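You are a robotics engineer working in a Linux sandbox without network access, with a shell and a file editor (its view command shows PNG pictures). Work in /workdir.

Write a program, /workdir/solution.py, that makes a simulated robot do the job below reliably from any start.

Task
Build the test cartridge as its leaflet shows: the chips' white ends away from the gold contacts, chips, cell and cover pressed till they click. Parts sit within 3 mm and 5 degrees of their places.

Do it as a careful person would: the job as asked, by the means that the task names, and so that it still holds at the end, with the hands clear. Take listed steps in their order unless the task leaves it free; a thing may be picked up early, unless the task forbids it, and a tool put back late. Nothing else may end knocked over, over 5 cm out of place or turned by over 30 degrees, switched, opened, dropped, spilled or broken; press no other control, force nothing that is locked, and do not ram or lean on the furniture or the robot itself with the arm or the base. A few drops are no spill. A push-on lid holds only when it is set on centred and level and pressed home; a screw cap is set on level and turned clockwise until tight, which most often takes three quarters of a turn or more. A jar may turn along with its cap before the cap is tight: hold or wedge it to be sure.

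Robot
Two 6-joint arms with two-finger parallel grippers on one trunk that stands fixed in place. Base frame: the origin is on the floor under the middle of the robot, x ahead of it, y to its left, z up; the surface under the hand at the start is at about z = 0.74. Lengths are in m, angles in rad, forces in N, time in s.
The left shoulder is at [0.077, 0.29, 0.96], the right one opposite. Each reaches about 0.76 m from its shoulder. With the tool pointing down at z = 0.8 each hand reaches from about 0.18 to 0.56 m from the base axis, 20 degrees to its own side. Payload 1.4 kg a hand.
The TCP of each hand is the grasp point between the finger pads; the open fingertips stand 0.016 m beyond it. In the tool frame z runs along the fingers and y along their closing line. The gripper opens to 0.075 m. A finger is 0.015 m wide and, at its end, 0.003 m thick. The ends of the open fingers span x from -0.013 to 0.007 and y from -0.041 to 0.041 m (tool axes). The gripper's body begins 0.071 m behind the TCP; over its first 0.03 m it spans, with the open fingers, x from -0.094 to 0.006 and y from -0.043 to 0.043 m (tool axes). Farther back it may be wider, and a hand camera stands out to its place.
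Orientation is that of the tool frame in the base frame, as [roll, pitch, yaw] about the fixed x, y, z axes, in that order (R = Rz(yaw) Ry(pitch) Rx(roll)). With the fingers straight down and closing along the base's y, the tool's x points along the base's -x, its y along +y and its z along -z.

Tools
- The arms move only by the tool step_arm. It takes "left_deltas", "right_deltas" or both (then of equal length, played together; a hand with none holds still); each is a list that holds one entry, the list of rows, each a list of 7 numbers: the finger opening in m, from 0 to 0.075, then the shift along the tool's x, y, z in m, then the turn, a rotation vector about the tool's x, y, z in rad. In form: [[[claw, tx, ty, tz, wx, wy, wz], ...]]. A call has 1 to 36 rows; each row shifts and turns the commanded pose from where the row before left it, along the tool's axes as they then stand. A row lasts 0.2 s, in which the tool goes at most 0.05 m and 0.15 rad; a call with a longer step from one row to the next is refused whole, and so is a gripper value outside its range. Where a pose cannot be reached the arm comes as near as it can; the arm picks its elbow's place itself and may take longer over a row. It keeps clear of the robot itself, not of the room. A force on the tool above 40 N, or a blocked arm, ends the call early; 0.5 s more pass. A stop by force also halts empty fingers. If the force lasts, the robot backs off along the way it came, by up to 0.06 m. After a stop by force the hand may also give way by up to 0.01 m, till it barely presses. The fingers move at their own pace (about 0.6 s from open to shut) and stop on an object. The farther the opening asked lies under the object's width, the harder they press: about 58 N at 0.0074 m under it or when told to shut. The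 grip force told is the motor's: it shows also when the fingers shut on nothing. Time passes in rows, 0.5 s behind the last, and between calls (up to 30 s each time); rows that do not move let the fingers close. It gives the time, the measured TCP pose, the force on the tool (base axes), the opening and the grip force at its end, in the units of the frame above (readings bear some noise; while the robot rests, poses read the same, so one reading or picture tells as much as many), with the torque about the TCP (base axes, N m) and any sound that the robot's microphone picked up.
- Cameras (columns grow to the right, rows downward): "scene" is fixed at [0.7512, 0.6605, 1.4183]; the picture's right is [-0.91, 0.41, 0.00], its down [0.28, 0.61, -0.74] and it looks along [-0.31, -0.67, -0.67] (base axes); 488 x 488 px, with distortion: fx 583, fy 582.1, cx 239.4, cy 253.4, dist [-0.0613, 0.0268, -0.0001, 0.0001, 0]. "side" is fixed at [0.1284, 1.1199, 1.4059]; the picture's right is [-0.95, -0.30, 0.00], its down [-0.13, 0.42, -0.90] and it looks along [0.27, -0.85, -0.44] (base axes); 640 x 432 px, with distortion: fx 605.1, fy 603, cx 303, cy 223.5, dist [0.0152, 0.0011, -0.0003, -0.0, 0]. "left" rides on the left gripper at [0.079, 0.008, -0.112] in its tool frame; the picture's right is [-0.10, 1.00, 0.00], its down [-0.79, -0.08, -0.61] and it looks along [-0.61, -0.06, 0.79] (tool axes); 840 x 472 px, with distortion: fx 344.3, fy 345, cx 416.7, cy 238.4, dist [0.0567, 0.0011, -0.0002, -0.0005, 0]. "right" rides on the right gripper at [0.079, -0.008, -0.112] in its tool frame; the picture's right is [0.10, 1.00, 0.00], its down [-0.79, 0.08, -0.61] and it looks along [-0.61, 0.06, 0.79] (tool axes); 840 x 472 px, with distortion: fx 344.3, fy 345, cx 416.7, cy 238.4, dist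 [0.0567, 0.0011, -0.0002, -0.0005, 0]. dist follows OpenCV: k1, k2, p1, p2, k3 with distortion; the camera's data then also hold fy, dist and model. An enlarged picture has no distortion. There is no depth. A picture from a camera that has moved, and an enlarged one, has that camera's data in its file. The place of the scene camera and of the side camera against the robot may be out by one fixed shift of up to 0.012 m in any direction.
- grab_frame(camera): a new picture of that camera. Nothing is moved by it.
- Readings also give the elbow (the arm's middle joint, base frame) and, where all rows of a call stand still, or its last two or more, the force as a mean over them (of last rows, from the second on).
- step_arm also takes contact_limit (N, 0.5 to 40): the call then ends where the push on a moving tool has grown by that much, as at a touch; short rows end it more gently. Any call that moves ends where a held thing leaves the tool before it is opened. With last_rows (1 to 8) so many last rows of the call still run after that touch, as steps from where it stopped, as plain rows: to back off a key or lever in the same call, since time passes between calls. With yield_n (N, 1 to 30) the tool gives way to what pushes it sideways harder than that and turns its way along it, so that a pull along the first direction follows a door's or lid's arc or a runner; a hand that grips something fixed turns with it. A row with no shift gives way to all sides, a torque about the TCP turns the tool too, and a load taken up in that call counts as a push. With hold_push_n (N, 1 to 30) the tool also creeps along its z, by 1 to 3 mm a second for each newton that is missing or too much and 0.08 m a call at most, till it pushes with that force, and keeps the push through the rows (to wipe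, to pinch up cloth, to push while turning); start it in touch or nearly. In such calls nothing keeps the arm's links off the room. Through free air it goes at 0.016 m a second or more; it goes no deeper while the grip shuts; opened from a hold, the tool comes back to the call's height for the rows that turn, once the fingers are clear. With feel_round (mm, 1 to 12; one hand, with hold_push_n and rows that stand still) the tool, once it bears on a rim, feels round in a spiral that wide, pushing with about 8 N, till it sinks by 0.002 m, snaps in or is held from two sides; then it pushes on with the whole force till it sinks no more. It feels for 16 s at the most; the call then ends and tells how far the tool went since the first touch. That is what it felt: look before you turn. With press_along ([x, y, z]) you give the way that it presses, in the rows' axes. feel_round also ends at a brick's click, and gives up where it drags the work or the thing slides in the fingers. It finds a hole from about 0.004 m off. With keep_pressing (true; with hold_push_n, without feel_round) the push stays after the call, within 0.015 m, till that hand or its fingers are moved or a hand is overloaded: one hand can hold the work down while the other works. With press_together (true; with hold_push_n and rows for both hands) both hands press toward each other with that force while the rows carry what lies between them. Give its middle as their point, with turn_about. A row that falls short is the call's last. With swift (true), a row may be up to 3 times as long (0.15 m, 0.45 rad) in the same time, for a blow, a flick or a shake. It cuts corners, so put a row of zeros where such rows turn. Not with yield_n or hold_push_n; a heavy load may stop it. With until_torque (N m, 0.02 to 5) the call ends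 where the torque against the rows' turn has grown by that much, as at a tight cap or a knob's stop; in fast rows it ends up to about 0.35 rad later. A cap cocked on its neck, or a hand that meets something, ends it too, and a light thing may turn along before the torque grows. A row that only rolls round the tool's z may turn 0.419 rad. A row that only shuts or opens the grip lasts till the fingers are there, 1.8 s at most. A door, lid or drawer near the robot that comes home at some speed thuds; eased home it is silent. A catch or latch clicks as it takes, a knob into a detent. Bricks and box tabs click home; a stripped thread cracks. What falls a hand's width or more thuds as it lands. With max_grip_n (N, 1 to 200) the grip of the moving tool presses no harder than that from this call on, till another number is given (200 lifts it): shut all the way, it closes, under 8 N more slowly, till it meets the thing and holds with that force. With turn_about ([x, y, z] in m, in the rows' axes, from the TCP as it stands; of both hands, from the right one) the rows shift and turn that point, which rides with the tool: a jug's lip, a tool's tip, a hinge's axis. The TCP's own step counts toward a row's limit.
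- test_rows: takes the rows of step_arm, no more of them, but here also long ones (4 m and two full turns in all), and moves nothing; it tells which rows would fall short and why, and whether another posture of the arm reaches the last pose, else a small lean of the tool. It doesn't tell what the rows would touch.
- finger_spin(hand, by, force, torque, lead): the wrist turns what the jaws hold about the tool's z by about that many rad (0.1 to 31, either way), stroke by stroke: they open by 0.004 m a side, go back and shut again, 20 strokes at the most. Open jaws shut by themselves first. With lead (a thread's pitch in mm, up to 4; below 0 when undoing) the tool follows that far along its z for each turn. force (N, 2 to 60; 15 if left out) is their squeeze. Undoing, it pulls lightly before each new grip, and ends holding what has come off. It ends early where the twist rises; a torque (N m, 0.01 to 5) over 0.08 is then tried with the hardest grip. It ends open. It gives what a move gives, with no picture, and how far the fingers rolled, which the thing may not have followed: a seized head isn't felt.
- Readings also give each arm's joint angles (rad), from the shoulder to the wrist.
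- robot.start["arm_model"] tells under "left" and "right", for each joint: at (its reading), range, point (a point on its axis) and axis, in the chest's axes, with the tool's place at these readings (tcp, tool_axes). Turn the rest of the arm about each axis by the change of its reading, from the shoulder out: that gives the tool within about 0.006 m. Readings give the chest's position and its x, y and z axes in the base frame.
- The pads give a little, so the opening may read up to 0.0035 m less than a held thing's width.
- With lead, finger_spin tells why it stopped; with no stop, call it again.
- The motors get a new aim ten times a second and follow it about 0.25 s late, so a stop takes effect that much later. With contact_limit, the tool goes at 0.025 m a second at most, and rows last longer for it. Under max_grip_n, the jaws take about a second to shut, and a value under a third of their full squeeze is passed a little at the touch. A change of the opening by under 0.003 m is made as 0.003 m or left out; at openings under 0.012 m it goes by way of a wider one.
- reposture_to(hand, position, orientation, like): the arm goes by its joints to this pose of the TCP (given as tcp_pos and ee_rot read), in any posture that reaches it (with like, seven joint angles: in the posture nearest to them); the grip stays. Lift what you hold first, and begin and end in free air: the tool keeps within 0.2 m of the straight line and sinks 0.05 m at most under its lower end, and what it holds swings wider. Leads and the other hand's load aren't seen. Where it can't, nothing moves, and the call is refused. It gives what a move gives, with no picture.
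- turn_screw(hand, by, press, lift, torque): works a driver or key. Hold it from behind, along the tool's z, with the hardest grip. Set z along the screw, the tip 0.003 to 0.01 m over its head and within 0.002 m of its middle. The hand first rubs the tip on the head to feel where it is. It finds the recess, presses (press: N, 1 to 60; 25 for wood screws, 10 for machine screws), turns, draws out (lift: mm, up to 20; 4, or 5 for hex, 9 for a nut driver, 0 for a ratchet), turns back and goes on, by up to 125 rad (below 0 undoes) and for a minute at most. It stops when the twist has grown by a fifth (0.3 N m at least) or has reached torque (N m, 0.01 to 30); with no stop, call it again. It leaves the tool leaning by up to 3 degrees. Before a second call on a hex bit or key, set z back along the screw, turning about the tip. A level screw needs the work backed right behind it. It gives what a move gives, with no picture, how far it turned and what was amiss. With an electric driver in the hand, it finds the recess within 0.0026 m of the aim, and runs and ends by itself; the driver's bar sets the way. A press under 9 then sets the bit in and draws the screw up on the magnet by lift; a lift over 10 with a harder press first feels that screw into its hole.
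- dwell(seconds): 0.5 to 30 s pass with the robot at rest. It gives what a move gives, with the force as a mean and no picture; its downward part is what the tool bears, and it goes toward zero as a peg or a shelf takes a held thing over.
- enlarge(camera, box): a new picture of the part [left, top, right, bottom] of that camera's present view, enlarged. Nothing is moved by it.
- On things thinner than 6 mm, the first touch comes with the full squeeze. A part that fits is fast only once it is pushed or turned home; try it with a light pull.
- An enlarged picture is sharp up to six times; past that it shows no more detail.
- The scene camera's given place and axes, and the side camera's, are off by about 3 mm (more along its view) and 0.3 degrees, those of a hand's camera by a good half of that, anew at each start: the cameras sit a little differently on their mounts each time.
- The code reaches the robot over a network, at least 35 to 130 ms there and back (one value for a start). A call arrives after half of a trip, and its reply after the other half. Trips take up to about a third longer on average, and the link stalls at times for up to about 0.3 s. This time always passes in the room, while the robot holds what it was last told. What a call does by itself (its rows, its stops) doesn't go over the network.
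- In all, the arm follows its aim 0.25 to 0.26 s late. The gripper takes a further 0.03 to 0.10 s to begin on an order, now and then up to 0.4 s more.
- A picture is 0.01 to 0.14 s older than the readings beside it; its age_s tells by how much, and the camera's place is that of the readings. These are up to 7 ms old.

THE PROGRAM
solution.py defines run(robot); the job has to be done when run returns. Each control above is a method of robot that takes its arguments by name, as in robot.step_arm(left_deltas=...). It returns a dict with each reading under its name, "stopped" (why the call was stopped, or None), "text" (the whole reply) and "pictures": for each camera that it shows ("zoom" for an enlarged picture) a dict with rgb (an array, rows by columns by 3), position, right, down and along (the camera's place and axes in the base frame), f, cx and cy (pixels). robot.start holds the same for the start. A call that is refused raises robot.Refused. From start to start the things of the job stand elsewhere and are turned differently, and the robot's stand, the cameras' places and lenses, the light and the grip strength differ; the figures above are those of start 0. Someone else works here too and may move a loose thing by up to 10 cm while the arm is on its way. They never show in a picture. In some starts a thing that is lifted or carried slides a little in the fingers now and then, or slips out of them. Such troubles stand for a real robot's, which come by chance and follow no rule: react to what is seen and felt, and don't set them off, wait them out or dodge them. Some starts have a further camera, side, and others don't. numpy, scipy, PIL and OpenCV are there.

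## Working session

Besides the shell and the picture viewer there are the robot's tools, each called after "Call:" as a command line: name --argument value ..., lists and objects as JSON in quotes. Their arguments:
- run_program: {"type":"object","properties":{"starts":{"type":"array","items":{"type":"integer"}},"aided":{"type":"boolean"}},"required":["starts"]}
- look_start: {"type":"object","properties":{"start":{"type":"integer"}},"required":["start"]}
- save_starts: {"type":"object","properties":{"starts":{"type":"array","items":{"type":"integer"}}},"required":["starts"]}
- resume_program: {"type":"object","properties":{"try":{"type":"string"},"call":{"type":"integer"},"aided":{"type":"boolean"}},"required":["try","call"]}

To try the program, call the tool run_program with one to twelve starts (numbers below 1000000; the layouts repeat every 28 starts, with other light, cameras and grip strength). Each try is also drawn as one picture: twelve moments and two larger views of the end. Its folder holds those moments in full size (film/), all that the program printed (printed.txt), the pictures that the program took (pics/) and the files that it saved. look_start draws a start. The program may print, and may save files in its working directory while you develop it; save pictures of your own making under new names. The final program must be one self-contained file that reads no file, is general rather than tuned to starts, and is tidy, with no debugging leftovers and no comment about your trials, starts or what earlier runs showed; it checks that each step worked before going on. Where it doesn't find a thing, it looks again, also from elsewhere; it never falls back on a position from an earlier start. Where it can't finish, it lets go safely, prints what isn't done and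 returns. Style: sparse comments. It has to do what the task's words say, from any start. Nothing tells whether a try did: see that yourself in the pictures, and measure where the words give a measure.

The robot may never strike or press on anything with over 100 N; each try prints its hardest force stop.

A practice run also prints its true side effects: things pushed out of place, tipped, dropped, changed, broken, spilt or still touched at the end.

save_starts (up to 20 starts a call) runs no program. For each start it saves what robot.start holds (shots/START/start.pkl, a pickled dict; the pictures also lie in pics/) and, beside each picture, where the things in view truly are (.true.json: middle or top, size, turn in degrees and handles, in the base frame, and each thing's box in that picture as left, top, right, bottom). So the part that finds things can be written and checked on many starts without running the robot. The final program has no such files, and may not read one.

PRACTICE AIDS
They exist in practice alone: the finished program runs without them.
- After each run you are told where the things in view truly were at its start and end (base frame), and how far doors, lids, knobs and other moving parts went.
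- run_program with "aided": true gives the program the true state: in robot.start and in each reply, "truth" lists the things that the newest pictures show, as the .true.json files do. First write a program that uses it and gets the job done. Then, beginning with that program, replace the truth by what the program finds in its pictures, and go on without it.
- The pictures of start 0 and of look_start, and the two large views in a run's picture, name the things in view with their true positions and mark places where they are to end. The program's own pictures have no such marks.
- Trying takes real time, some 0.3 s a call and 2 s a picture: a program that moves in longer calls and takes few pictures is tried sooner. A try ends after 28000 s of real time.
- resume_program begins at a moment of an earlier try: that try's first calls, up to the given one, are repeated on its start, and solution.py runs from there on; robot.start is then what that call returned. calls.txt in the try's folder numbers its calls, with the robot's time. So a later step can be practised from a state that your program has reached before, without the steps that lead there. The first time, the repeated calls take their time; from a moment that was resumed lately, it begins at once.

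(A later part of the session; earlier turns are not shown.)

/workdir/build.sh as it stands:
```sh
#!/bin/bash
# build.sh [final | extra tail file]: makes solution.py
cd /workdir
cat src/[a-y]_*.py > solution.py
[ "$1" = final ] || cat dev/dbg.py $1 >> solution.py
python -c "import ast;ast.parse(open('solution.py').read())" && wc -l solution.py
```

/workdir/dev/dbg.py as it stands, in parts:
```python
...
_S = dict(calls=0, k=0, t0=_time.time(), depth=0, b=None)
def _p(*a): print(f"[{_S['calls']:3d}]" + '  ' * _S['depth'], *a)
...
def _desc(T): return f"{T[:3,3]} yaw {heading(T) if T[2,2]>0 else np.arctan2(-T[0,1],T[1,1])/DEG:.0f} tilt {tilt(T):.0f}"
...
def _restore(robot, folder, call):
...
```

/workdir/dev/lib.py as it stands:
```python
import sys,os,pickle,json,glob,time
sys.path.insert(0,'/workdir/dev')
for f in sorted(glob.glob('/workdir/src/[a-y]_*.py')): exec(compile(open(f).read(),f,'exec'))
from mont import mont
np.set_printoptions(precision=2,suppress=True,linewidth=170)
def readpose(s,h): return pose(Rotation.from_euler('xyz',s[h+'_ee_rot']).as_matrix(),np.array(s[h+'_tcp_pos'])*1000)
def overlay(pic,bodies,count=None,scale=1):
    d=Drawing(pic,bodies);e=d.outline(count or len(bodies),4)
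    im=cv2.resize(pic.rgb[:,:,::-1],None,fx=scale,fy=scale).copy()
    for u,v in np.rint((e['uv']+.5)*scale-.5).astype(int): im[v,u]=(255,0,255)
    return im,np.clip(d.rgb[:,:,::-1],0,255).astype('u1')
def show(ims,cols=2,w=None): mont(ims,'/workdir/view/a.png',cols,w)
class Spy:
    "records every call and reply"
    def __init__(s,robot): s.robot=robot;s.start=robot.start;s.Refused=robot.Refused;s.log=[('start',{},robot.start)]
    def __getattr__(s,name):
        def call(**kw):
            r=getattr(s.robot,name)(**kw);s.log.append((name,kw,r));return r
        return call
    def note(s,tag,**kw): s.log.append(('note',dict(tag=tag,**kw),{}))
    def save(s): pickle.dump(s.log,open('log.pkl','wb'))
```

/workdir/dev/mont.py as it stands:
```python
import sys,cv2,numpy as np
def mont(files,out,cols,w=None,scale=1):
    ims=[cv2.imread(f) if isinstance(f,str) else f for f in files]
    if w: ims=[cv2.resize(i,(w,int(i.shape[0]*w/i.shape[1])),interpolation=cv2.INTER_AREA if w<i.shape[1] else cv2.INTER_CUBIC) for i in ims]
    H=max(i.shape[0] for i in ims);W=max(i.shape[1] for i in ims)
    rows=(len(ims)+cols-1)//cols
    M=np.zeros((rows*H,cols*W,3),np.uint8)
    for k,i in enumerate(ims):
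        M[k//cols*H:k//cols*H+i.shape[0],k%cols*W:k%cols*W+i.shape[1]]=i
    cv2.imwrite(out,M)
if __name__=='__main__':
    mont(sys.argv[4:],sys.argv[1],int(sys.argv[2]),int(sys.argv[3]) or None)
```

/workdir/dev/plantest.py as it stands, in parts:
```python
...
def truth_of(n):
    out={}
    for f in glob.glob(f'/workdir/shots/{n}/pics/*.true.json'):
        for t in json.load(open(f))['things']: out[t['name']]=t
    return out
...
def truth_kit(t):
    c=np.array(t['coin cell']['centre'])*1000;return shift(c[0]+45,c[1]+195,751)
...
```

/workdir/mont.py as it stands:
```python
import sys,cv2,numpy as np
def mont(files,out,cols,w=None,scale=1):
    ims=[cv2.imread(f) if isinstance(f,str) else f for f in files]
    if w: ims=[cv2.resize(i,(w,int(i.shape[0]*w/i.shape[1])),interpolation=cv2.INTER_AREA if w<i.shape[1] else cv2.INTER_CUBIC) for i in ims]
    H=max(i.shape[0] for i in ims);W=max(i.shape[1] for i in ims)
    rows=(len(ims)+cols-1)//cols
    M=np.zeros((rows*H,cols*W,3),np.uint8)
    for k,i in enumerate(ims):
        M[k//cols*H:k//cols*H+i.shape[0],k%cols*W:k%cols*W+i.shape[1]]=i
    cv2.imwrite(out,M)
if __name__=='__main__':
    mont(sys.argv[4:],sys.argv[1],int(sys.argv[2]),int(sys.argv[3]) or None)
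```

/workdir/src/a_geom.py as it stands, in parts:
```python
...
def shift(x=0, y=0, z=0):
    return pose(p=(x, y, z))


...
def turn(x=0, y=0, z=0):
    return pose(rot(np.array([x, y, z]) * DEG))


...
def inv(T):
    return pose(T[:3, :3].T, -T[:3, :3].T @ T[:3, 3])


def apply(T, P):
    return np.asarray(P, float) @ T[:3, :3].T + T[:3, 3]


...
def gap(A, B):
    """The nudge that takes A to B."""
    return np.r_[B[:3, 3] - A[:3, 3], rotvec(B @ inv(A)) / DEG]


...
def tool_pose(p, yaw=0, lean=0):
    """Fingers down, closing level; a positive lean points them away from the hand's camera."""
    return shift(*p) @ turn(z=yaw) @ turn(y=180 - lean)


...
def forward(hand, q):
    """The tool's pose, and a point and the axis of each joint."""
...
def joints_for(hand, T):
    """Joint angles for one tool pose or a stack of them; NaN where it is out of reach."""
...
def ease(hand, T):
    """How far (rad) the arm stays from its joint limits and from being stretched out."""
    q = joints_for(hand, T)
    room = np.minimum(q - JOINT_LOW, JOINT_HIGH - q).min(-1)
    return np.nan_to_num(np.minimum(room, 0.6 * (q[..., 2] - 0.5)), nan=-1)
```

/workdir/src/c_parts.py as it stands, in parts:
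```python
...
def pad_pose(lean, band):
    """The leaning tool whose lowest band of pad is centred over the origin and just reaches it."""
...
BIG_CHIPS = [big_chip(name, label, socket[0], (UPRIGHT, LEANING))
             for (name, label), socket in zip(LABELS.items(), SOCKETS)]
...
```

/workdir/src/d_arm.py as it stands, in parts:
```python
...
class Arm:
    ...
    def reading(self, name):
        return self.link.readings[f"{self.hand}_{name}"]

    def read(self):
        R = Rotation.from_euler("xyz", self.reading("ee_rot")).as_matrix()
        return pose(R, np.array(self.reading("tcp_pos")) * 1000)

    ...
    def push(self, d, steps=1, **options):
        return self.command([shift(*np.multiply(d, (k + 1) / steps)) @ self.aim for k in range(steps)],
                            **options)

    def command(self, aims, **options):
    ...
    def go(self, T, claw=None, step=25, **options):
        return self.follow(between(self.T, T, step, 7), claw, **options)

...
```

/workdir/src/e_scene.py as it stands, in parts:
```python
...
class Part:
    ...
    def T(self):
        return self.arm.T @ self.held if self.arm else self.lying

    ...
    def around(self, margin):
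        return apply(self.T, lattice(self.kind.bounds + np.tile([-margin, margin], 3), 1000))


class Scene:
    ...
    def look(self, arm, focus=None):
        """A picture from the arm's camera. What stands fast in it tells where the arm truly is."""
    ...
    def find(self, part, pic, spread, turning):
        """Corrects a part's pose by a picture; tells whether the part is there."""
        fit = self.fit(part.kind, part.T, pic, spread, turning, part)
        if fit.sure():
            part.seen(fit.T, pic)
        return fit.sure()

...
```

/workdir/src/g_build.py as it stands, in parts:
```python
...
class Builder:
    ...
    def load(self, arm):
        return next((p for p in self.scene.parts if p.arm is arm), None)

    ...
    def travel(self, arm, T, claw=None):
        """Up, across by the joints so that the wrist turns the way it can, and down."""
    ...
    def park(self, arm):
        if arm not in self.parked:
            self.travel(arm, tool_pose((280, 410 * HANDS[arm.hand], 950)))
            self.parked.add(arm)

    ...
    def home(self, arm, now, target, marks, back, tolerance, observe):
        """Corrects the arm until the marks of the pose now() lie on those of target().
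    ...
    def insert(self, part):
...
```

View /workdir/view/a.png

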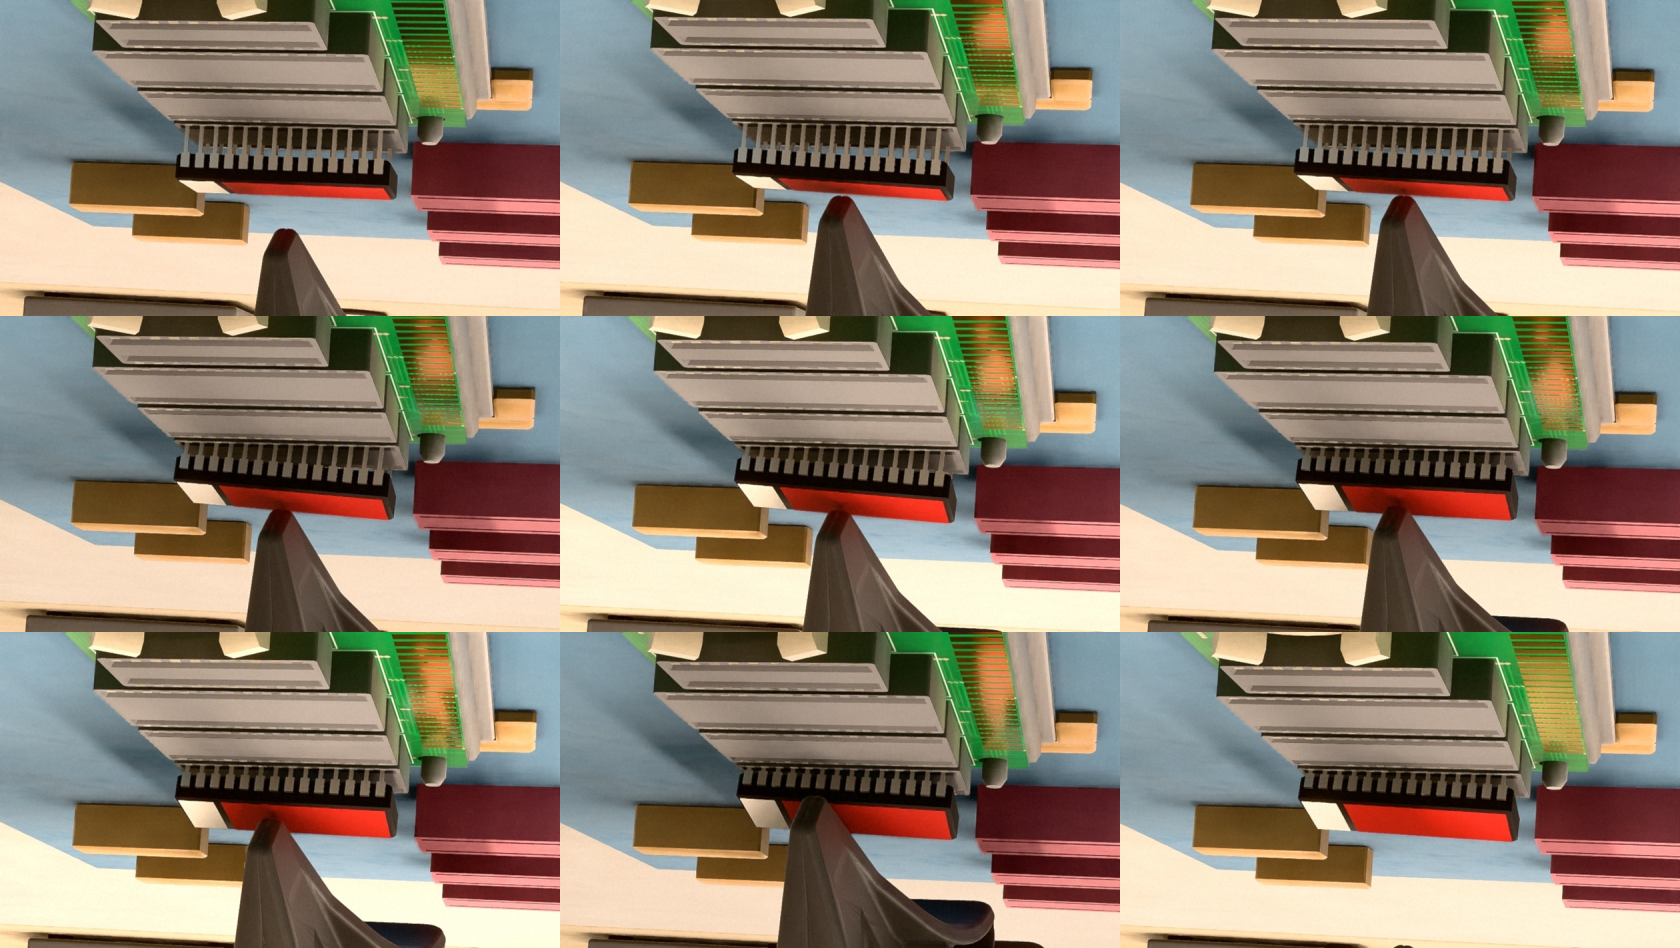

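```bash
cd /workdir && tail -3 runs/016_start0/calls.txt | cut -c1-400; ls runs/*/log.pkl; python - <<'EOF'
import sys; sys.path.insert(0,'dev')
from lib import *
log=pickle.load(open('runs/013_start0/log.pkl','rb'))
for n,kw,r in log[-14:]:
    print(n,{k:(v if not k.endswith('deltas') else len(v[0])) for k,v in kw.items() if k in('contact_limit','left_deltas','right_deltas','tag')}, r.get('left_wrist_force'), r.get('left_ft_torque'), r.get('stopped'))
for n,kw,r in log:
    if r.get('stopped'): print(r['text'])
EOF
```

```text
133 147.3 s enlarge
134 148.7 s step_arm
135 148.8 s enlarge
runs/005_start0/log.pkl
runs/006_start0/log.pkl
runs/007_start0/log.pkl
runs/008_start0/log.pkl
runs/009_start1/log.pkl
runs/009_start2/log.pkl
runs/009_start3/log.pkl
runs/011_start0/log.pkl
runs/013_start0/log.pkl
step_arm {'left_deltas': 15, 'contact_limit': 15} [-1.4, 1.6, 4.2] [0.03, -0.01, 0.0] stopped in row 8 (left hand): the force on the tool changed by as much as was asked; the commanded pose now lies on the row's line, as far along as the tool got
enlarge {} None None None
step_arm {'left_deltas': 1} [-3.1, 1.1, -1.6] [-0.03, -0.08, 0.07] None
step_arm {'left_deltas': 4} [-1.4, 1.7, 3.0] [0.02, 0.06, -0.04] None
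enlarge {} None None None
step_arm {'left_deltas': 15, 'contact_limit': 25} [1.2, -1.1, 5.3] [-0.02, 0.08, 0.01] stopped in row 12 (left hand): the force on the tool changed by as much as was asked; the commanded pose now lies on the row's line, as far along as the tool got
enlarge {} None None None
step_arm {'left_deltas': 1} [-6.5, 4.0, 0.3] [-0.04, -0.06, -0.05] None
step_arm {'left_deltas': 4} [0.5, -0.1, 1.3] [0.04, 0.06, -0.04] None
enlarge {} None None None
step_arm {'left_deltas': 15, 'contact_limit': 32} [-8.4, 3.2, 12.1] [0.07, 0.05, 0.01] stopped in row 15 (left hand): the force on the tool changed by as much as was asked; the commanded pose now lies on the row's line, as far along as the tool got
enlarge {} None None None
step_arm {'left_deltas': 1} [-0.6, 0.4, -1.1] [0.07, -0.04, -0.01] None
enlarge {} None None None
time_s: 86.1
left_tcp_pos: [0.5137, 0.059, 0.7941]
left_ee_rot: [-3.126, 0.468, -3.126]
left_wrist_force: [3.3, -1.4, 2.8]
left_ft_torque: [0.04, 0.1, 0.01]
left_gripper_width: 0.0
left_grip_force: 45.0
left_joint angles: [0.52, 0.864, 0.0, 1.361, 0.501, 1.789, 0.485]
left_elbow: [0.252, 0.1902, 1.131]
right_tcp_pos: [0.2968, -0.3957, 0.9624]
right_ee_rot: [3.11, 0.019, 3.109]
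right_wrist_force: [-2.3, 1.5, -0.5]
right_ft_torque: [-0.01, -0.03, -0.03]
right_gripper_width: 0.0749
right_grip_force: 0.1
right_joint angles: [-0.354, 0.089, 0.0, 1.799, 1.244, 1.534, -0.321]
right_elbow: [0.1011, -0.315, 1.2231]
left joints allow a turn about the tool's z of: [2.618, -1.571]
chest position: [0.0003, -0.0002, 0.9602]
chest axes: [[1.0, 0.0, 0.0001], [0.0, 1.0, 0.0], [-0.0001, 0.0, 1.0]]
stopped in row 4 (left hand): the force on the tool changed by as much as was asked; the commanded pose now lies on the row's line, as far along as the tool got
time_s: 91.2
left_tcp_pos: [0.5111, 0.0612, 0.7912]
left_ee_rot: [-3.138, 0.454, -3.133]
left_wrist_force: [-1.4, 1.6, 4.2]
left_ft_torque: [0.03, -0.01, 0.0]
left_gripper_width: 0.0
left_grip_force: 45.1
left_joint angles: [0.518, 0.871, 0.0, 1.356, 0.515, 1.791, 0.483]
left_elbow: [0.2529, 0.19, 1.1298]
right_tcp_pos: [0.2966, -0.3963, 0.9625]
right_ee_rot: [3.11, 0.019, 3.109]
right_wrist_force: [-2.1, 1.3, 0.1]
right_ft_torque: [-0.04, 0.01, -0.03]
right_gripper_width: 0.0749
right_grip_force: 0.1
right_joint angles: [-0.354, 0.089, 0.0, 1.799, 1.244, 1.534, -0.321]
right_elbow: [0.1011, -0.315, 1.2231]
left joints allow a turn about the tool's z of: [2.618, -1.571]
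chest position: [0.0002, -0.0002, 0.9602]
chest axes: [[1.0, 0.0, 0.0001], [0.0, 1.0, 0.0], [-0.0001, 0.0, 1.0]]
stopped in row 8 (left hand): the force on the tool changed by as much as was asked; the commanded pose now lies on the row's line, as far along as the tool got
time_s: 97.3
left_tcp_pos: [0.5157, 0.0613, 0.7889]
left_ee_rot: [-3.129, 0.466, -3.126]
left_wrist_force: [1.2, -1.1, 5.3]
left_ft_torque: [-0.02, 0.08, 0.01]
left_gripper_width: 0.0
left_grip_force: 44.2
left_joint angles: [0.515, 0.878, 0.0, 1.358, 0.492, 1.789, 0.482]
left_elbow: [0.2541, 0.1898, 1.129]
right_tcp_pos: [0.2968, -0.3964, 0.9626]
right_ee_rot: [3.11, 0.021, 3.107]
right_wrist_force: [0.5, -0.4, 0.3]
right_ft_torque: [0.01, -0.01, -0.03]
right_gripper_width: 0.0749
right_grip_force: 0.1
right_joint angles: [-0.354, 0.089, 0.0, 1.799, 1.244, 1.536, -0.321]
right_elbow: [0.1011, -0.315, 1.2231]
left joints allow a turn about the tool's z of: [2.618, -1.571]
chest position: [0.0002, -0.0002, 0.9602]
chest axes: [[1.0, 0.0, 0.0001], [0.0, 1.0, 0.0], [-0.0001, 0.0, 1.0]]
heard: snap
stopped in row 12 (left hand): the force on the tool changed by as much as was asked; the commanded pose now lies on the row's line, as far along as the tool got
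time_s: 104.0
left_tcp_pos: [0.5134, 0.0615, 0.7873]
left_ee_rot: [-3.138, 0.454, -3.133]
left_wrist_force: [-8.4, 3.2, 12.1]
left_ft_torque: [0.07, 0.05, 0.01]
left_gripper_width: 0.0
left_grip_force: 44.2
left_joint angles: [0.517, 0.883, 0.0, 1.353, 0.506, 1.789, 0.48]
left_elbow: [0.255, 0.1899, 1.1279]
right_tcp_pos: [0.2968, -0.3963, 0.9626]
right_ee_rot: [3.11, 0.021, 3.109]
right_wrist_force: [0.9, -0.4, -0.1]
right_ft_torque: [0.01, -0.01, 0.0]
right_gripper_width: 0.0749
right_grip_force: 0.2
right_joint angles: [-0.354, 0.089, 0.0, 1.799, 1.244, 1.536, -0.321]
right_elbow: [0.1011, -0.315, 1.2231]
left joints allow a turn about the tool's z of: [2.618, -1.571]
chest position: [0.0001, -0.0002, 0.9602]
chest axes: [[1.0, 0.0, 0.0003], [0.0, 1.0, 0.0], [-0.0003, 0.0, 1.0]]
stopped in row 15 (left hand): the force on the tool changed by as much as was asked; the commanded pose now lies on the row's line, as far along as the tool got
```

```bash
cd /workdir && cat > dev/t_stiff.py <<'EOF'
def run(robot):
    b = Builder(robot); rec = []
    b.park(b.arms['right']); a = b.arms['left']
    def note(tag): rec.append(dict(tag=tag, aim=a.aim, r={k: v for k, v in b.link.readings.items() if k != 'pictures'}))
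    for p, yaw, lean in (((380, 60, 775), 0, 12), ((380, 260, 775), 0, 30), ((380, 60, 775), -90, 0), ((330, 260, 775), 60, -10)):
        b.travel(a, tool_pose(p, yaw, lean), 0); note('free')
        for d in (16, 6, 6, 6, 6, -8, -8):
            a.push([0, 0, -d], 2); note('push')
        a.push([0, 0, 30], 3)
    _pickle.dump(rec, open('stiff.pkl', 'wb'))
EOF
./build.sh dev/t_stiff.py
```

```text
1899 solution.py
```

Call:
run_program --starts '[0,1]'

```text
start 0: the program ran to its end; ended at 56 s after 37 calls; force stops 4, the hardest at 46 N; side effects: none; picture: runs/017_start0/film.png
truly, at the start (base frame, m): cartridge board middle [0.573, 0.205, 0.767], turned -90.0 degrees; program chip middle [0.508, 0.334, 0.745], turned 136.0 degrees; picture chip middle [0.398, -0.062, 0.745], turned -159.0 degrees; memory chip middle [0.401, 0.173, 0.745], turned 10.0 degrees; logic chip middle [0.48, -0.105, 0.763], turned -90.0 degrees; coin cell middle [0.48, -0.175, 0.763], turned -90.0 degrees; cartridge cover middle [0.591, -0.155, 0.761], turned -45.0 degrees; cartridge bottom shell middle [0.51, 0.02, 0.757], turned -90.0 degrees; cartridge kit board middle [0.525, 0.02, 0.751], turned -90.0 degrees
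truly, at the end (base frame, m): cartridge board middle [0.573, 0.205, 0.767], turned -90.0 degrees; program chip middle [0.508, 0.334, 0.745], turned 136.0 degrees; picture chip middle [0.398, -0.062, 0.745], turned -159.0 degrees; memory chip middle [0.401, 0.173, 0.745], turned 10.0 degrees; logic chip middle [0.48, -0.105, 0.763], turned -90.0 degrees; coin cell middle [0.48, -0.175, 0.763], turned -90.0 degrees; cartridge cover middle [0.591, -0.155, 0.761], turned -45.0 degrees; cartridge bottom shell middle [0.51, 0.02, 0.757], turned -90.0 degrees; cartridge kit board middle [0.525, 0.02, 0.751], turned -90.0 degrees
[ 14] STOP stopped in row 2 (left hand): the force on the tool passed its limit at 46 N (the readings
[ 15] STOP stopped in row 2 (left hand): the force on the tool passed its limit at 41 N (the readings
[ 17] STOP stopped in row 1 (left hand): the force on the tool passed its limit at 42 N (the readings
[ 34] STOP stopped in row 2 (left hand): the force on the tool passed its limit at 44 N (the readings

start 1: the program ran to its end; ended at 52 s after 37 calls; force stops 3, the hardest at 57 N; side effects: none; picture: runs/017_start1/film.png
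truly, at the start (base frame, m): cartridge board middle [0.573, 0.205, 0.767], turned -90.0 degrees; program chip middle [0.396, -0.086, 0.745], turned -179.0 degrees; picture chip middle [0.415, 0.075, 0.752], turned -104.0 degrees; memory chip middle [0.564, 0.287, 0.756], turned -80.0 degrees; logic chip middle [0.48, -0.105, 0.763], turned -90.0 degrees; coin cell middle [0.48, -0.175, 0.763], turned -90.0 degrees; cartridge cover middle [0.59, -0.192, 0.761], turned -130.0 degrees; cartridge bottom shell middle [0.51, 0.02, 0.757], turned -90.0 degrees; cartridge kit board middle [0.525, 0.02, 0.751], turned -90.0 degrees
truly, at the end (base frame, m): cartridge board middle [0.573, 0.205, 0.767], turned -90.0 degrees; program chip middle [0.396, -0.086, 0.745], turned -179.0 degrees; picture chip middle [0.415, 0.075, 0.752], turned -104.0 degrees; memory chip middle [0.564, 0.287, 0.756], turned -80.0 degrees; logic chip middle [0.48, -0.105, 0.763], turned -90.0 degrees; coin cell middle [0.48, -0.175, 0.763], turned -90.0 degrees; cartridge cover middle [0.59, -0.192, 0.761], turned -130.0 degrees; cartridge bottom shell middle [0.51, 0.02, 0.757], turned -90.0 degrees; cartridge kit board middle [0.525, 0.02, 0.751], turned -90.0 degrees
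[ 15] STOP stopped in row 2 (left hand): the force on the tool passed its limit at 57 N (the readings
[ 16] STOP stopped in row 2 (left hand): the force on the tool passed its limit at 46 N (the readings
[ 34] STOP stopped in row 2 (left hand): the force on the tool passed its limit at 46 N (the readings
```

```bash
cd /workdir && cat > dev/stiff.py <<'EOF'
from lib import *
rows=[]
for f in sorted(glob.glob('/workdir/runs/017_start*/stiff.pkl')):
    for e in pickle.load(open(f,'rb')):
        r=e['r'];T=readpose(r,'left');q=joints_for('left',T);qa=joints_for('left',e['aim'])
        _,P,A=forward('left',q);J=np.c_[np.cross(A,T[:3,3]-P)/1000,A]
        W=np.r_[r['left_wrist_force'],r['left_ft_torque']];tau=-J@W
        print(e['tag'],gap(T,e['aim']),'F',W[:3],'dq',(qa-q)*1000,'tau',tau, 'S' if r['stopped'] else '')
        if not r['stopped']: rows.append(np.r_[qa-q,tau])
rows=np.array(rows)
for j in range(6): print(j,np.polyfit(rows[:,j],rows[:,6+j],1),np.corrcoef(rows[:,j],rows[:,6+j])[0,1])
EOF
cd dev && python stiff.py | cut -c1-200 | sed -n '1,34p;65,70p'
```

```text
free [ 0.57  0.75 -0.38 -0.03 -0.17 -0.08] F [-3.   2.   2.3] dq [-1.75 -1.29  4.22 -6.11  0.77 -3.32] tau [-0.08  0.17 -0.95 -0.91  0.06  0.09] 
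push [ 0.9   0.25 -0.02 -0.03 -0.06 -0.19] F [-1.7  0.7  2. ] dq [-1.7   0.88 -1.48 -1.18 -0.73 -5.06] tau [-0.2   0.34 -0.36 -0.49  0.12  0.04] 
push [ 1.25  0.65 -4.44 -0.21 -0.4   0.01] F [-3.5  3.5  9.6] dq [ -2.62   6.58  10.13 -24.88   0.73  -2.63] tau [ 0.31  2.65 -0.   -1.16 -0.03  0.11] 
push [ 1.2  -0.45 -8.86 -0.38 -0.57 -0.08] F [-4.6  3.1 23.1] dq [ -0.59  16.14  14.52 -42.92   0.21  -2.11] tau [-0.03  7.55  2.37 -1.36  0.16  0.07] 
push [  2.55  -1.05 -12.28  -0.61  -0.86  -0.01] F [-2.8  2.  30.7] dq [ -1.48  24.47  16.22 -59.27   0.04  -1.74] tau [ 0.03 10.78  4.63 -0.9   0.16  0.05] 
push [  5.4   -3.05 -14.9   -1.    -1.49   0.08] F [-1.4  1.4 33.9] dq [ -1.31  32.36  14.6  -78.26   1.21  -0.02] tau [ 0.18 12.08  5.6  -0.74  0.13  0.04] 
push [  2.65  -0.95 -11.82  -0.38  -0.92   0.26] F [-0.6 -0.1 27.6] dq [ -0.34  24.29  14.01 -54.74   4.66   3.56] tau [-0.07 10.12  5.14 -0.27  0.23 -0.08] 
push [ 1.19 -0.15 -6.24 -0.1  -0.46  0.2 ] F [ 2.  -0.5 13.3] dq [ -0.11  12.43   8.04 -27.63   3.83   2.9 ] tau [ 0.3   5.32  3.35  0.41 -0.05  0.01] 
free [-0.09 -0.25 -0.75  0.    0.17 -0.01] F [-0.2  0.1  2.7] dq [ 0.68  3.71 -2.15  1.39 -0.07  0.59] tau [ 0.06  0.71  0.45  0.1  -0.04 -0.03] 
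push [ 1.34  0.45  0.31 -0.1   0.05  0.06] F [-2.6  0.2  3.9] dq [-3.21  1.89 -6.24  4.95 -2.65 -1.06] tau [-0.06  0.6  -0.41 -0.33  0.06  0.  ] 
push [ 1.84  0.05 -3.39 -0.2  -0.23  0.11] F [-13.6   0.1  31.4] dq [ -2.48  17.8   -1.57 -20.68  -2.66   0.95] tau [-0.49  6.54  0.23 -0.74  0.05  0.01] 
push [0. 0. 0. 0. 0. 0.] F [-7.5  0.4 20.5] dq [0. 0. 0. 0. 0. 0.] tau [-0.14  4.53  0.75 -0.21 -0.03 -0.01] S
push [0. 0. 0. 0. 0. 0.] F [-5.8 -0.3 18.4] dq [0. 0. 0. 0. 0. 0.] tau [-0.33  4.35  1.21  0.13  0.11 -0.04] S
push [ 1.89 -0.58 -1.8  -0.1  -0.52 -0.06] F [-12.1   1.   35.2] dq [  0.66  10.46   1.84 -21.46  -0.54  -0.07] tau [-0.14  7.84  1.41 -0.23 -0.04 -0.  ] 
push [0. 0. 0. 0. 0. 0.] F [-7.7 -0.2 22.2] dq [0. 0. 0. 0. 0. 0.] tau [-0.36  4.95  0.97 -0.16  0.04  0.01] S
push [ 1.73  0.26  4.08 -0.   -0.52 -0.  ] F [-0.8  0.2 -2.1] dq [ -1.08 -14.88  -0.51   6.36   0.61  -1.58] tau [ 0.04 -0.73 -0.75 -0.29 -0.01 -0.01] 
free [ 0.91 -1.68  3.08  0.11 -0.42 -0.18] F [0.1 1.2 1.7] dq [ 4.22 -3.7  -6.86  6.36  6.31  1.07] tau [ 0.41  0.51  0.05 -0.22 -0.23  0.  ] 
push [ 1.21 -0.58  1.88  0.11 -0.36 -0.12] F [-1.4  1.6  5.4] dq [ 1.5  -2.56 -3.55  2.67  5.66 -0.65] tau [ 0.17  1.63  0.2  -0.65 -0.13 -0.06] 
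push [ 1.1  -1.28 -3.12 -0.12 -0.36 -0.07] F [-2.3  2.2 11.9] dq [  1.65   7.15   0.54 -13.79   2.66   0.49] tau [ 0.14  3.93  1.02 -1.04 -0.29 -0.09] 
push [ 1.   -2.28 -7.92 -0.69 -0.08 -0.12] F [-2.3 -0.5 20.5] dq [ -0.57  16.37   3.36 -28.75  -8.11  -2.78] tau [-0.73  7.53  3.23 -0.88 -0.21 -0.08] 
push [  2.7   -3.88 -12.12  -1.32  -0.48  -0.19] F [-2.6 -1.5 28.9] dq [ -1.69  22.52   8.93 -53.04 -11.61  -5.08] tau [-1.07 10.79  4.87 -1.04 -0.35 -0.14] 
push [  4.3   -5.48 -13.72  -1.61  -0.77  -0.13] F [-3.1 -2.6 31.1] dq [ -1.6   28.01   4.64 -61.29 -12.03  -4.13] tau [-1.59 11.66  5.32 -1.04 -0.15 -0.11] 
push [  2.2   -3.68 -10.42  -1.44  -0.36  -0.13] F [-1.7 -2.3 26.3] dq [ -2.44  17.01  11.09 -49.53 -14.44  -4.84] tau [-1.14 10.01  4.81 -0.74 -0.23 -0.07] 
push [ 0.7  -2.18 -4.82 -0.92  0.11 -0.07] F [ 1.3 -2.5 16. ] dq [ -2.33   7.99   3.98 -21.29 -13.21  -3.54] tau [-0.49  6.61  3.91  0.18 -0.29  0.06] 
free [ 1.02 -0.02  2.92 -0.18 -0.14  0.14] F [-1.3 -0.7  2.5] dq [-1.74 -7.53 -3.63  8.88 -3.45  0.39] tau [-0.25  0.31 -0.32 -0.48  0.24  0.04] 
push [ 2.23 -0.31  3.47 -0.14 -0.3   0.1 ] F [-0.7 -0.6  0.6] dq [-0.14 -8.91 -5.94  9.68 -3.    1.4 ] tau [-0.19 -0.06 -0.31 -0.25  0.11  0.01] 
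push [ 2.21  0.65 -1.21  0.56 -0.57 -0.03] F [-0.9  3.  15.3] dq [  3.07  -0.03   0.97 -12.12   8.69   3.52] tau [ 0.76  3.71  1.41 -0.81  0.32  0.12] 
push [ 5.09  0.92 -5.5   1.02 -1.61 -0.01] F [ 0.9  7.5 26.2] dq [  6.21   5.85   8.65 -45.09  14.81   7.81] tau [ 1.99  6.74  3.3  -0.98  0.27  0.18] 
push [ 7.48  1.18 -8.68  1.37 -2.26 -0.04] F [ 2.  10.1 34. ] dq [  8.67  12.55  10.27 -65.69  19.72  10.45] tau [ 2.8   8.93  4.56 -1.09  0.35  0.12] 
push [0. 0. 0. 0. 0. 0.] F [ 2.9  4.9 17.3] dq [0. 0. 0. 0. 0. 0.] tau [ 1.43  4.91  3.15 -0.16  0.21 -0.02] S
push [ 2.88  0.9   6.08  0.03 -0.41  0.19] F [ 1.7  0.8 -3. ] dq [ -2.64 -17.62  -7.98  18.4   -0.11   0.64] tau [ 0.22 -0.33  0.49  0.6  -0.24  0.02] 
push [ 4.36  1.    5.57 -0.03 -0.63  0.24] F [-0.4  1.3 -2. ] dq [ -3.39 -14.37 -11.3   14.7   -1.5    0.55] tau [ 0.31 -0.55 -0.34  0.04 -0.31  0.05] 
free [-0.23  0.68 -0.59  0.19 -0.34  0.37] F [0.1 0.2 3. ] dq [ 1.5  -2.77  7.72 -7.05  7.48  6.88] tau [ 0.12  1.06  0.54 -0.07  0.02 -0.02] 
push [-0.    0.88 -1.23  0.19 -0.29  0.37] F [0.5 0.6 0.9] dq [ 0.53 -0.27  6.54 -7.65  6.74  6.02] tau [ 0.29  0.3   0.16 -0.03 -0.09  0.05] 
0 [228.29   0.06] 0.7460110593343761
1 [303.64   2.88] 0.9132076405554661
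2 [234.27   1.07] 0.7674228492427022
3 [12.65 -0.14] 0.6363060109231539
4 [16.18 -0.04] 0.6111681006470929
5 [9.8  0.01] 0.6312366308428531
```

```bash
cd /workdir && cat > dev/t_stiff.py <<'EOF'
def run(robot):
    b = Builder(robot); rec = []
    b.park(b.arms['right']); a = b.arms['left']
    def note(tag):
        r = {k: v for k, v in b.link.readings.items() if k != 'pictures'}; rec.append(dict(tag=tag, aim=a.aim, r=r))
        _p(tag, 't', r['time_s'], a.read()[:3, 3], gap(a.read(), a.aim), 'F', np.array(a.reading('wrist_force')), 'M', np.array(a.reading('ft_torque')) * 10)
    p = (505, 0, 790)
    b.travel(a, tool_pose((470, 100, 790), 0, 22), 0); note('free')
    T0 = a.aim
    for d in (24, 6, 6):
        a.push([0, 0, -d], 2); note('push')
    for d in ((-5, 0), (-5, 0), (-5, 0), (15, 0), (0, 5), (0, 5), (0, -10)):
        a.push([*d, 0], 2); note(f'side {d}')
    a.command([T0] * 2); note('up')
    for opts in (dict(hold_push_n=25), dict(hold_push_n=25, yield_n=1)):
        a.push([0, 0, -22], 2); note('near')
        try:
            r = a.command([a.aim] * 10, press_along=(a.T[:3, :3].T @ [0, 0, -1]).round(3).tolist(), **opts); note(str(opts))
            print([l for l in r['text'].split('\n') if not l.startswith(('left', 'right', 'chest', 'time'))])
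        except robot.Refused as e: print('refused', e)
        a.command([a.aim]); note('after')
        a.aim = a.read(); a.command([T0] * 2); note('up')
    _pickle.dump(rec, open('stiff.pkl', 'wb'))
EOF
./build.sh dev/t_stiff.py; sed -i 's/^def run(robot):/def run(robot):/' dev/t_stiff.py
```

```text
1912 solution.py
```

```bash
cd /workdir && python - <<'EOF'
import sys; sys.path.insert(0,'dev')
from plantest import *
for n in range(28):
    t=truth_of(n)
    try: k=truth_kit(t)
    except KeyError: print(n,'?'); continue
    print(n,k[:2,3].round(),[(m[:4],(np.array(t[m]['centre'][:2])*1000).astype(int).tolist(),int(t[m]['tilt'])) for m in ('program chip','picture chip','memory chip','cartridge cover') if m in t])
EOF
```

```text
0 [525.  20.] [('prog', [508, 334], 0), ('pict', [398, -62], 180), ('memo', [401, 173], 180), ('cart', [591, -155], 0)]
1 [525.  20.] [('prog', [396, -86], 180), ('pict', [415, 75], 157), ('memo', [564, 287], 0), ('cart', [590, -192], 0)]
2 [525. -30.] [('prog', [383, 184], 180), ('pict', [431, -57], 0), ('memo', [442, 3], 0), ('cart', [598, -49], 0)]
3 [525.  70.] [('prog', [435, 209], 0), ('pict', [397, 15], 180), ('memo', [527, 374], 180), ('cart', [598, 55], 0)]
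4 [525.  20.] [('prog', [568, 289], 0), ('pict', [436, 122], 0), ('memo', [435, 204], 0), ('cart', [601, -135], 0)]
5 [475.  20.] [('prog', [466, 327], 180), ('pict', [378, 184], 0), ('memo', [388, 255], 0), ('cart', [523, -165], 0)]
6 [525.  20.] [('prog', [503, 313], 0), ('pict', [407, -121], 0), ('memo', [437, 88], 0), ('cart', [579, -192], 0)]
7 [525.  70.] [('prog', [402, 75], 180), ('pict', [480, 195], 0), ('memo', [507, 366], 20), ('cart', [566, -150], 0)]
8 [525.  20.] [('prog', [404, 191], 0), ('pict', [434, 265], 0), ('memo', [400, -66], 180), ('cart', [585, -126], 0)]
9 [525. -80.] [('prog', [567, 224], 0), ('pict', [655, 138], 180), ('memo', [434, 5], 0), ('cart', [576, -282], 0)]
10 [525.  20.] [('prog', [517, 198], 0), ('pict', [387, 95], 180), ('memo', [429, 217], 0), ('cart', [573, -165], 0)]
11 [525.  70.] [('prog', [439, 107], 0), ('pict', [549, 384], 0), ('memo', [448, 314], 0), ('cart', [582, -145], 0)]
12 [525.  70.] [('prog', [555, 359], 26), ('pict', [400, -1], 180), ('memo', [513, 222], 0), ('cart', [573, -115], 0)]
13 [525.  70.] [('prog', [437, 105], 0), ('pict', [389, 188], 180), ('memo', [428, -14], 0), ('cart', [591, -71], 0)]
14 [525.  20.] [('prog', [406, 82], 117), ('pict', [433, 32], 0), ('memo', [452, 129], 0), ('cart', [573, -165], 0)]
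15 [525.  20.] [('prog', [438, 156], 0), ('pict', [406, -131], 0), ('memo', [650, 315], 180), ('cart', [563, -148], 0)]
16 [475.  20.] [('prog', [344, 167], 180), ('pict', [488, 297], 0), ('memo', [342, 251], 180), ('cart', [557, 19], 0)]
17 [525. 120.] [('prog', [652, 357], 180), ('pict', [444, 314], 12), ('memo', [596, 443], 180), ('cart', [603, 12], 0)]
18 [525. -30.] [('prog', [409, 159], 0), ('pict', [396, -153], 180), ('memo', [544, 281], 180), ('cart', [600, 6], 0)]
19 [475.  20.] [('prog', [381, 46], 0), ('pict', [460, 186], 0), ('memo', [385, 240], 0), ('cart', [535, -174], 0)]
20 [525. -80.] [('prog', [444, 41], 0), ('pict', [535, 11], 0), ('memo', [436, 143], 0), ('cart', [563, -223], 0)]
21 [475.  20.] [('prog', [345, 176], 180), ('pict', [450, 180], 0), ('memo', [394, 76], 0), ('cart', [523, -165], 0)]
22 [525.  70.] [('prog', [529, 379], 180), ('pict', [438, 75], 0), ('memo', [652, 279], 180), ('cart', [593, -127], 0)]
23 [525. -80.] [('prog', [398, -76], 180), ('pict', [427, 80], 0), ('memo', [440, -165], 0), ('cart', [578, -291], 0)]
24 [525. -80.] [('prog', [440, -58], 0), ('pict', [396, 152], 180), ('memo', [417, -116], 26), ('cart', [600, -176], 0)]
25 [525.  20.] [('prog', [437, 223], 0), ('pict', [500, 296], 0), ('memo', [437, 8], 0), ('cart', [581, -107], 0)]
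26 [475.  20.] [('prog', [386, 90], 0), ('pict', [609, 282], 180), ('memo', [465, 115], 0), ('cart', [525, -109], 0)]
27 [525.  20.] [('prog', [420, 68], 30), ('pict', [439, -58], 0), ('memo', [450, 150], 0), ('cart', [587, -181], 0)]
```

Call:
run_program --starts '[0]'

```text
start 0: the program ran to its end; ended at 29 s after 21 calls; force stops 0; side effects: none; picture: runs/018_start0/film.png
truly, at the start (base frame, m): cartridge board middle [0.573, 0.205, 0.767], turned -90.0 degrees; program chip middle [0.508, 0.334, 0.745], turned 136.0 degrees; picture chip middle [0.398, -0.062, 0.745], turned -159.0 degrees; memory chip middle [0.401, 0.173, 0.745], turned 10.0 degrees; logic chip middle [0.48, -0.105, 0.763], turned -90.0 degrees; coin cell middle [0.48, -0.175, 0.763], turned -90.0 degrees; cartridge cover middle [0.591, -0.155, 0.761], turned -45.0 degrees; cartridge bottom shell middle [0.51, 0.02, 0.757], turned -90.0 degrees; cartridge kit board middle [0.525, 0.02, 0.751], turned -90.0 degrees
truly, at the end (base frame, m): cartridge board middle [0.573, 0.205, 0.767], turned -90.0 degrees; program chip middle [0.508, 0.334, 0.745], turned 136.0 degrees; picture chip middle [0.398, -0.062, 0.745], turned -159.0 degrees; memory chip middle [0.401, 0.173, 0.745], turned 10.0 degrees; logic chip middle [0.48, -0.105, 0.763], turned -90.0 degrees; coin cell middle [0.48, -0.175, 0.763], turned -90.0 degrees; cartridge cover middle [0.591, -0.155, 0.761], turned -45.0 degrees; cartridge bottom shell middle [0.51, 0.02, 0.757], turned -90.0 degrees; cartridge kit board middle [0.525, 0.02, 0.751], turned -90.0 degrees; cartridge leaflet middle [0.767, 0.081, 0.873], turned -89.0 degrees
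[  2] free t 7.0 [469.2  98.7 789.9] [ 0.9  1.3  0.1  0.3 -0.   0.1] F [-4.3  1.9  1.5] M [-0.2  0.2 -0.1]
[  3] push t 8.1 [468.4 100.2 769.5] [ 1.7 -0.2 -3.6  0.2 -0.1  0.1] F [-5.6  2.7  8.6] M [0.1 0.  0. ]
[  4] push t 9.1 [468.   99.9 767.6] [ 2.1  0.1 -7.7  0.  -0.4  0.1] F [-7.5  3.4 19.8] M [-0.3  1.   0.6]
[  5] push t 10.1 [467.7 100.2 766.2] [  2.5  -0.2 -12.3  -0.2  -0.6   0.2] F [-7.8  3.4 29. ] M [-0.1  2.1  0.1]
[  6] side (-5, 0) t 11.1 [466.8  99.2 766.5] [ -1.6   0.8 -12.6  -0.1   0.4   0.4] F [-4.   1.3 27.2] M [0.4 2.4 0.1]
[  7] side (-5, 0) t 12.2 [466.   98.5 767.1] [ -5.8   1.5 -13.1   0.2   1.5   0.4] F [-1.9  1.5 24.5] M [ 0.6  1.9 -0.6]
[  8] side (-5, 0) t 13.2 [465.4  98.  767.2] [-10.2   2.  -13.2   0.2   2.5   0.5] F [-1.7  1.  23.5] M [ 0.7  1.5 -0.4]
[  9] side (15, 0) t 14.2 [468.2 100.7 766.5] [  2.   -0.7 -12.5  -0.4  -0.4   0.3] F [-8.9  1.3 27.4] M [0.4 0.9 0.5]
[ 10] side (0, 5) t 15.2 [468.5 101.7 766.4] [  1.7   3.3 -12.4   0.5  -0.5   0.3] F [-5.4 -0.3 28.7] M [0.9 2.1 0.4]
[ 11] side (0, 5) t 16.2 [468.5 102.6 766.6] [  1.7   7.4 -12.6   1.7  -0.4   0.3] F [-5.6 -0.6 28. ] M [0.9 2.1 0.4]
[ 12] side (0, -10) t 17.3 [467.8 100.  766.3] [  2.4   0.  -12.3  -0.1  -0.4   0.5] F [-7.4  3.1 28.4] M [-0.4  1.5  0.1]
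[ 13] up t 18.3 [467.7  99.8 787.6] [ 2.4  0.2  2.4  0.  -0.3  0.5] F [ 0.4  0.4 -1.7] M [-0.1  0.2  0. ]
[ 14] near t 19.3 [469.5  98.9 769.8] [ 0.6  1.1 -1.8  0.2 -0.   0.4] F [-4.2  1.8  6.5] M [-0.7  0.5 -0.6]
[ 15] {'hold_push_n': 25} t 21.9 [469.   99.9 766.7] [ 1.1  0.1  1.3 -0.  -0.2  0.3] F [-6.3  2.5 26.7] M [-0.1  1.8  0.3]
[]
[ 16] after t 22.8 [469.   99.9 766.7] [ 1.1  0.1  1.3  0.  -0.2  0.5] F [-6.8  2.8 26.3] M [-0.4  2.5  0.5]
[ 17] up t 23.8 [469.9 100.6 775.6] [ 0.2 -0.6 14.3 -0.3  0.1 -0.1] F [ 1.   0.  -1.3] M [ 0.   0.5 -0.4]
[ 18] near t 24.9 [470.1 100.6 766.9] [-0.  -0.6  1.1 -0.3  0.2 -0.1] F [-3.5  1.9 25.9] M [0.1 2.5 0.1]
[ 19] {'hold_push_n': 25, 'yield_n': 1} t 27.5 [469.5 100.  766.8] [ 0.6  0.   1.2 -0.4  0.5 -0.1] F [-3.3  1.1 24.7] M [ 0.8  2.3 -0.6]
[]
[ 20] after t 28.4 [469.5 100.  766.8] [ 0.6  0.   1.2 -0.4  0.5 -0.1] F [-3.5  1.4 25.8] M [ 0.5  2.5 -0.9]
[ 21] up t 29.4 [465.  100.9 775.7] [ 5.1 -0.9 14.3  0.2 -1.  -0.4] F [ 0.5 -1.4 -3.5] M [ 0.3 -0.6  0.1]
```

```bash
cd /workdir/dev && sed -i 's/017_start/018_start/' stiff.py && python stiff.py | cut -c1-200 | head -12 | sed 's/\[[^]]*\] F/F/'
```

```text
free F [-4.3  1.9  1.5] dq [-1.58  2.23 -4.66  4.67  4.67 -1.21] tau [-0.1  -0.15 -1.35 -1.07  0.05  0.08] 
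push F [-5.6  2.7  8.6] dq [ 0.35 12.77 -6.65 -6.08  4.78  1.3 ] tau [-0.02  2.55 -0.2  -1.12 -0.07  0.12] 
push F [-7.5  3.4 19.8] dq [ -0.82  18.91   2.75 -27.54   4.17   0.14] tau [-0.05  6.94  1.75 -1.21 -0.08  0.08] 
push F [-7.8  3.4 29. ] dq [ -1.17  27.35  10.05 -48.34   2.98   1.75] tau [-0.16 10.76  3.81 -1.02 -0.1   0.14] 
side (-5, 0) F [-4.   1.3 27.2] dq [ -1.35  26.69   9.26 -29.22  -2.32   6.44] tau [-0.26 10.76  5.02  0.01 -0.1   0.06] 
side (-5, 0) F [-1.9  1.5 24.5] dq [ 0.   27.99  5.43 -6.95 -5.78 10.34] tau [ 0.17  9.96  5.11  0.46 -0.29  0.14] 
side (-5, 0) F [-1.7  1.  23.5] dq [  0.61  25.7    5.96  11.77 -12.75  15.99] tau [ 0.02  9.62  5.08  0.63 -0.28  0.1 ] 
side (15, 0) F [-8.9  1.3 27.4] dq [ -1.94  28.19   8.62 -45.73  -2.18   5.09] tau [-1.19 10.15  3.5  -1.    0.18  0.03] 
side (0, 5) F [-5.4 -0.3 28.7] dq [ -3.89  25.3   13.64 -43.74  11.18  -2.53] tau [-1.15 11.32  5.18 -0.11  0.23 -0.03] 
side (0, 5) F [-5.6 -0.6 28. ] dq [ -4.85  28.08   7.88 -30.13  28.97  -9.44] tau [-1.31 11.    5.01 -0.08  0.38 -0.08] 
side (0, -10) F [-7.4  3.1 28.4] dq [ -1.4   30.07   3.78 -39.66   4.33   6.12] tau [-0.21 10.66  3.93 -0.83 -0.07  0.11] 
up F [ 0.4  0.4 -1.7] dq [-1.36 -0.51 -9.2   6.53  5.13  5.66] tau [ 0.24 -0.72 -0.39 -0.05 -0.06  0.01] 
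```

```bash
cd /workdir && cat > dev/t_press.py <<'EOF'
YAW, LEAN, OPEN = -90, 25, 22
def run(robot):
    b = _restore(robot, '015_start0', 106); sc = b.scene
    part = sc.part(BIG_CHIPS[0]); L, R = b.arms['left'], b.arms['right']
    seat = sc.seat(part.kind); c = apply(seat, [0, 0, 6])
    tool = seat @ shift(z=10) @ turn(z=YAW) @ pad_pose(LEAN, 0.3); _p(_desc(tool), ease('left', tool))
    corner = apply(inv(tool) @ seat, [0, 0, 10])
    up = np.array([0, 0, 1.0]); height = 9
    b.travel(L, shift(z=height + 10) @ tool, OPEN); sc.look(L)
    Tv = tool_pose(c + [-60, -100, 38], 55, 50); _p('ease', ease('right', Tv))
    b.travel(R, Tv, 75); sc.look(R)
    def side(tag):
        pic = sc.look(R, part.around(8)); ok = sc.find(part, pic, 2, 8)
        cv2.imwrite(f'side{_S["calls"]}.jpg', pic.rgb[:, :, ::-1])
        _p(tag, ok, gap(seat, part.T), 'tip', apply(inv(seat) @ L.T, corner), 'over', gap(L.read(), L.aim)[:3], 'F', np.array(L.reading('wrist_force')))
    b.home(L, lambda: L.T, lambda: shift(z=height) @ tool, [corner], up, 1.0, lambda: sc.look(L, part.around(14)))
    side('hover')
    for d in (6, 3, 3, 3, 3, 3, 3, 3, 3, 3):
        r = L.push(-d * up, 2); side(f'push {d}')
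        if 'heard' in r['text'] or r['stopped']: break
    L.go(shift(z=height + 12) @ tool); side('released')
EOF
./build.sh dev/t_press.py
```

```text
1910 solution.py
```

Call:
resume_program --try "015_start0" --call 106

```text
start 0: the program ran to its end; ended at 152 s after 25 calls; force stops 0; side effects: none; picture: runs/019_start0/film.png
truly, at the start (base frame, m): cartridge board middle [0.573, 0.205, 0.767], turned -90.0 degrees; program chip middle [0.508, 0.334, 0.745], turned 136.0 degrees; picture chip middle [0.398, -0.062, 0.745], turned -159.0 degrees; memory chip middle [0.401, 0.173, 0.745], turned 10.0 degrees; logic chip middle [0.48, -0.105, 0.763], turned -90.0 degrees; coin cell middle [0.48, -0.175, 0.763], turned -90.0 degrees; cartridge cover middle [0.591, -0.155, 0.761], turned -45.0 degrees; cartridge bottom shell middle [0.51, 0.02, 0.757], turned -90.0 degrees; cartridge kit board middle [0.525, 0.02, 0.751], turned -90.0 degrees
truly, at the end (base frame, m): cartridge board middle [0.51, 0.019, 0.762], turned -90.0 degrees; program chip middle [0.515, 0.064, 0.765], turned -90.0 degrees; picture chip middle [0.398, -0.062, 0.745], turned -159.0 degrees; memory chip middle [0.401, 0.173, 0.745], turned 10.0 degrees; logic chip middle [0.48, -0.105, 0.763], turned -90.0 degrees; coin cell middle [0.48, -0.175, 0.763], turned -90.0 degrees; cartridge cover middle [0.591, -0.155, 0.761], turned -45.0 degrees; cartridge bottom shell middle [0.51, 0.02, 0.757], turned -90.0 degrees; cartridge kit board middle [0.525, 0.02, 0.751], turned -90.0 degrees; cartridge leaflet middle [0.767, 0.081, 0.873], turned -89.0 degrees
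[106] [524.6  66.3 786.6] yaw -90 tilt 155 0.3068380210989777
[108] ease 0.9224179851691978
[110] look right wide [13.6 -3.5 -8.  -2.8  0.5  0.1] 0.66 653
[116] home 3 [0.3 1.7 0.6] [ 0.9 -1.   0.6] [-0.7  0.4 -0.4 -0.2  0.1 -0.2] look 0.71
[117] hover True [ 0.3 -0.7  4.6 -0.6  0.3  0.3] tip [-0.7  0.4 18.6] over [0.2 0.1 0.2] F [ 4.3 -1.4 -0.6]
[119] push 6 True [ 0.5 -0.4  4.5 -0.5 -0.2  0.1] tip [-0.2  0.9 14. ] over [-0.3 -0.5 -1.2] F [ 0.  -0.1  2.7]
[121] push 3 True [ 0.6 -0.3  4.5 -0.2 -0.2  0.1] tip [-0.2  0.8 12.9] over [-0.4 -0.4 -3.1] F [-0.5  0.2  5.5]
[123] push 3 True [ 0.6 -0.3  3.9  2.3 -0.5  0.1] tip [-0.7  0.1 11.9] over [ 0.1  0.3 -5.1] F [ 1.5  0.2 10. ]
[125] push 3 True [ 0.6 -0.2  3.1  3.9 -0.3 -0.1] tip [-0.5  0.  10.5] over [-0.2  0.3 -6.7] F [-1.6  1.1 11.8]
[127] push 3 True [ 0.6 -0.1  2.4  3.  -0.1  0.2] tip [-0.8 -0.2  9.3] over [-0.   0.5 -8.5] F [-1.1  1.7 14.2]
[128] *** heard: snap
[129] push 3 True [ 0.7  0.1 -0.1  1.1 -0.2  0.1] tip [-0.9 -0.1  7. ] over [ 0.   0.3 -9.2] F [-1.2  2.5 14.2]
[131] released True [ 0.5 -0.4  0.1  0.9 -0.2  0.3] tip [-1.4  0.4 26.9] over [ 1.4 -0.   3.9] F [ 0.1  0.4 -2.9]
```

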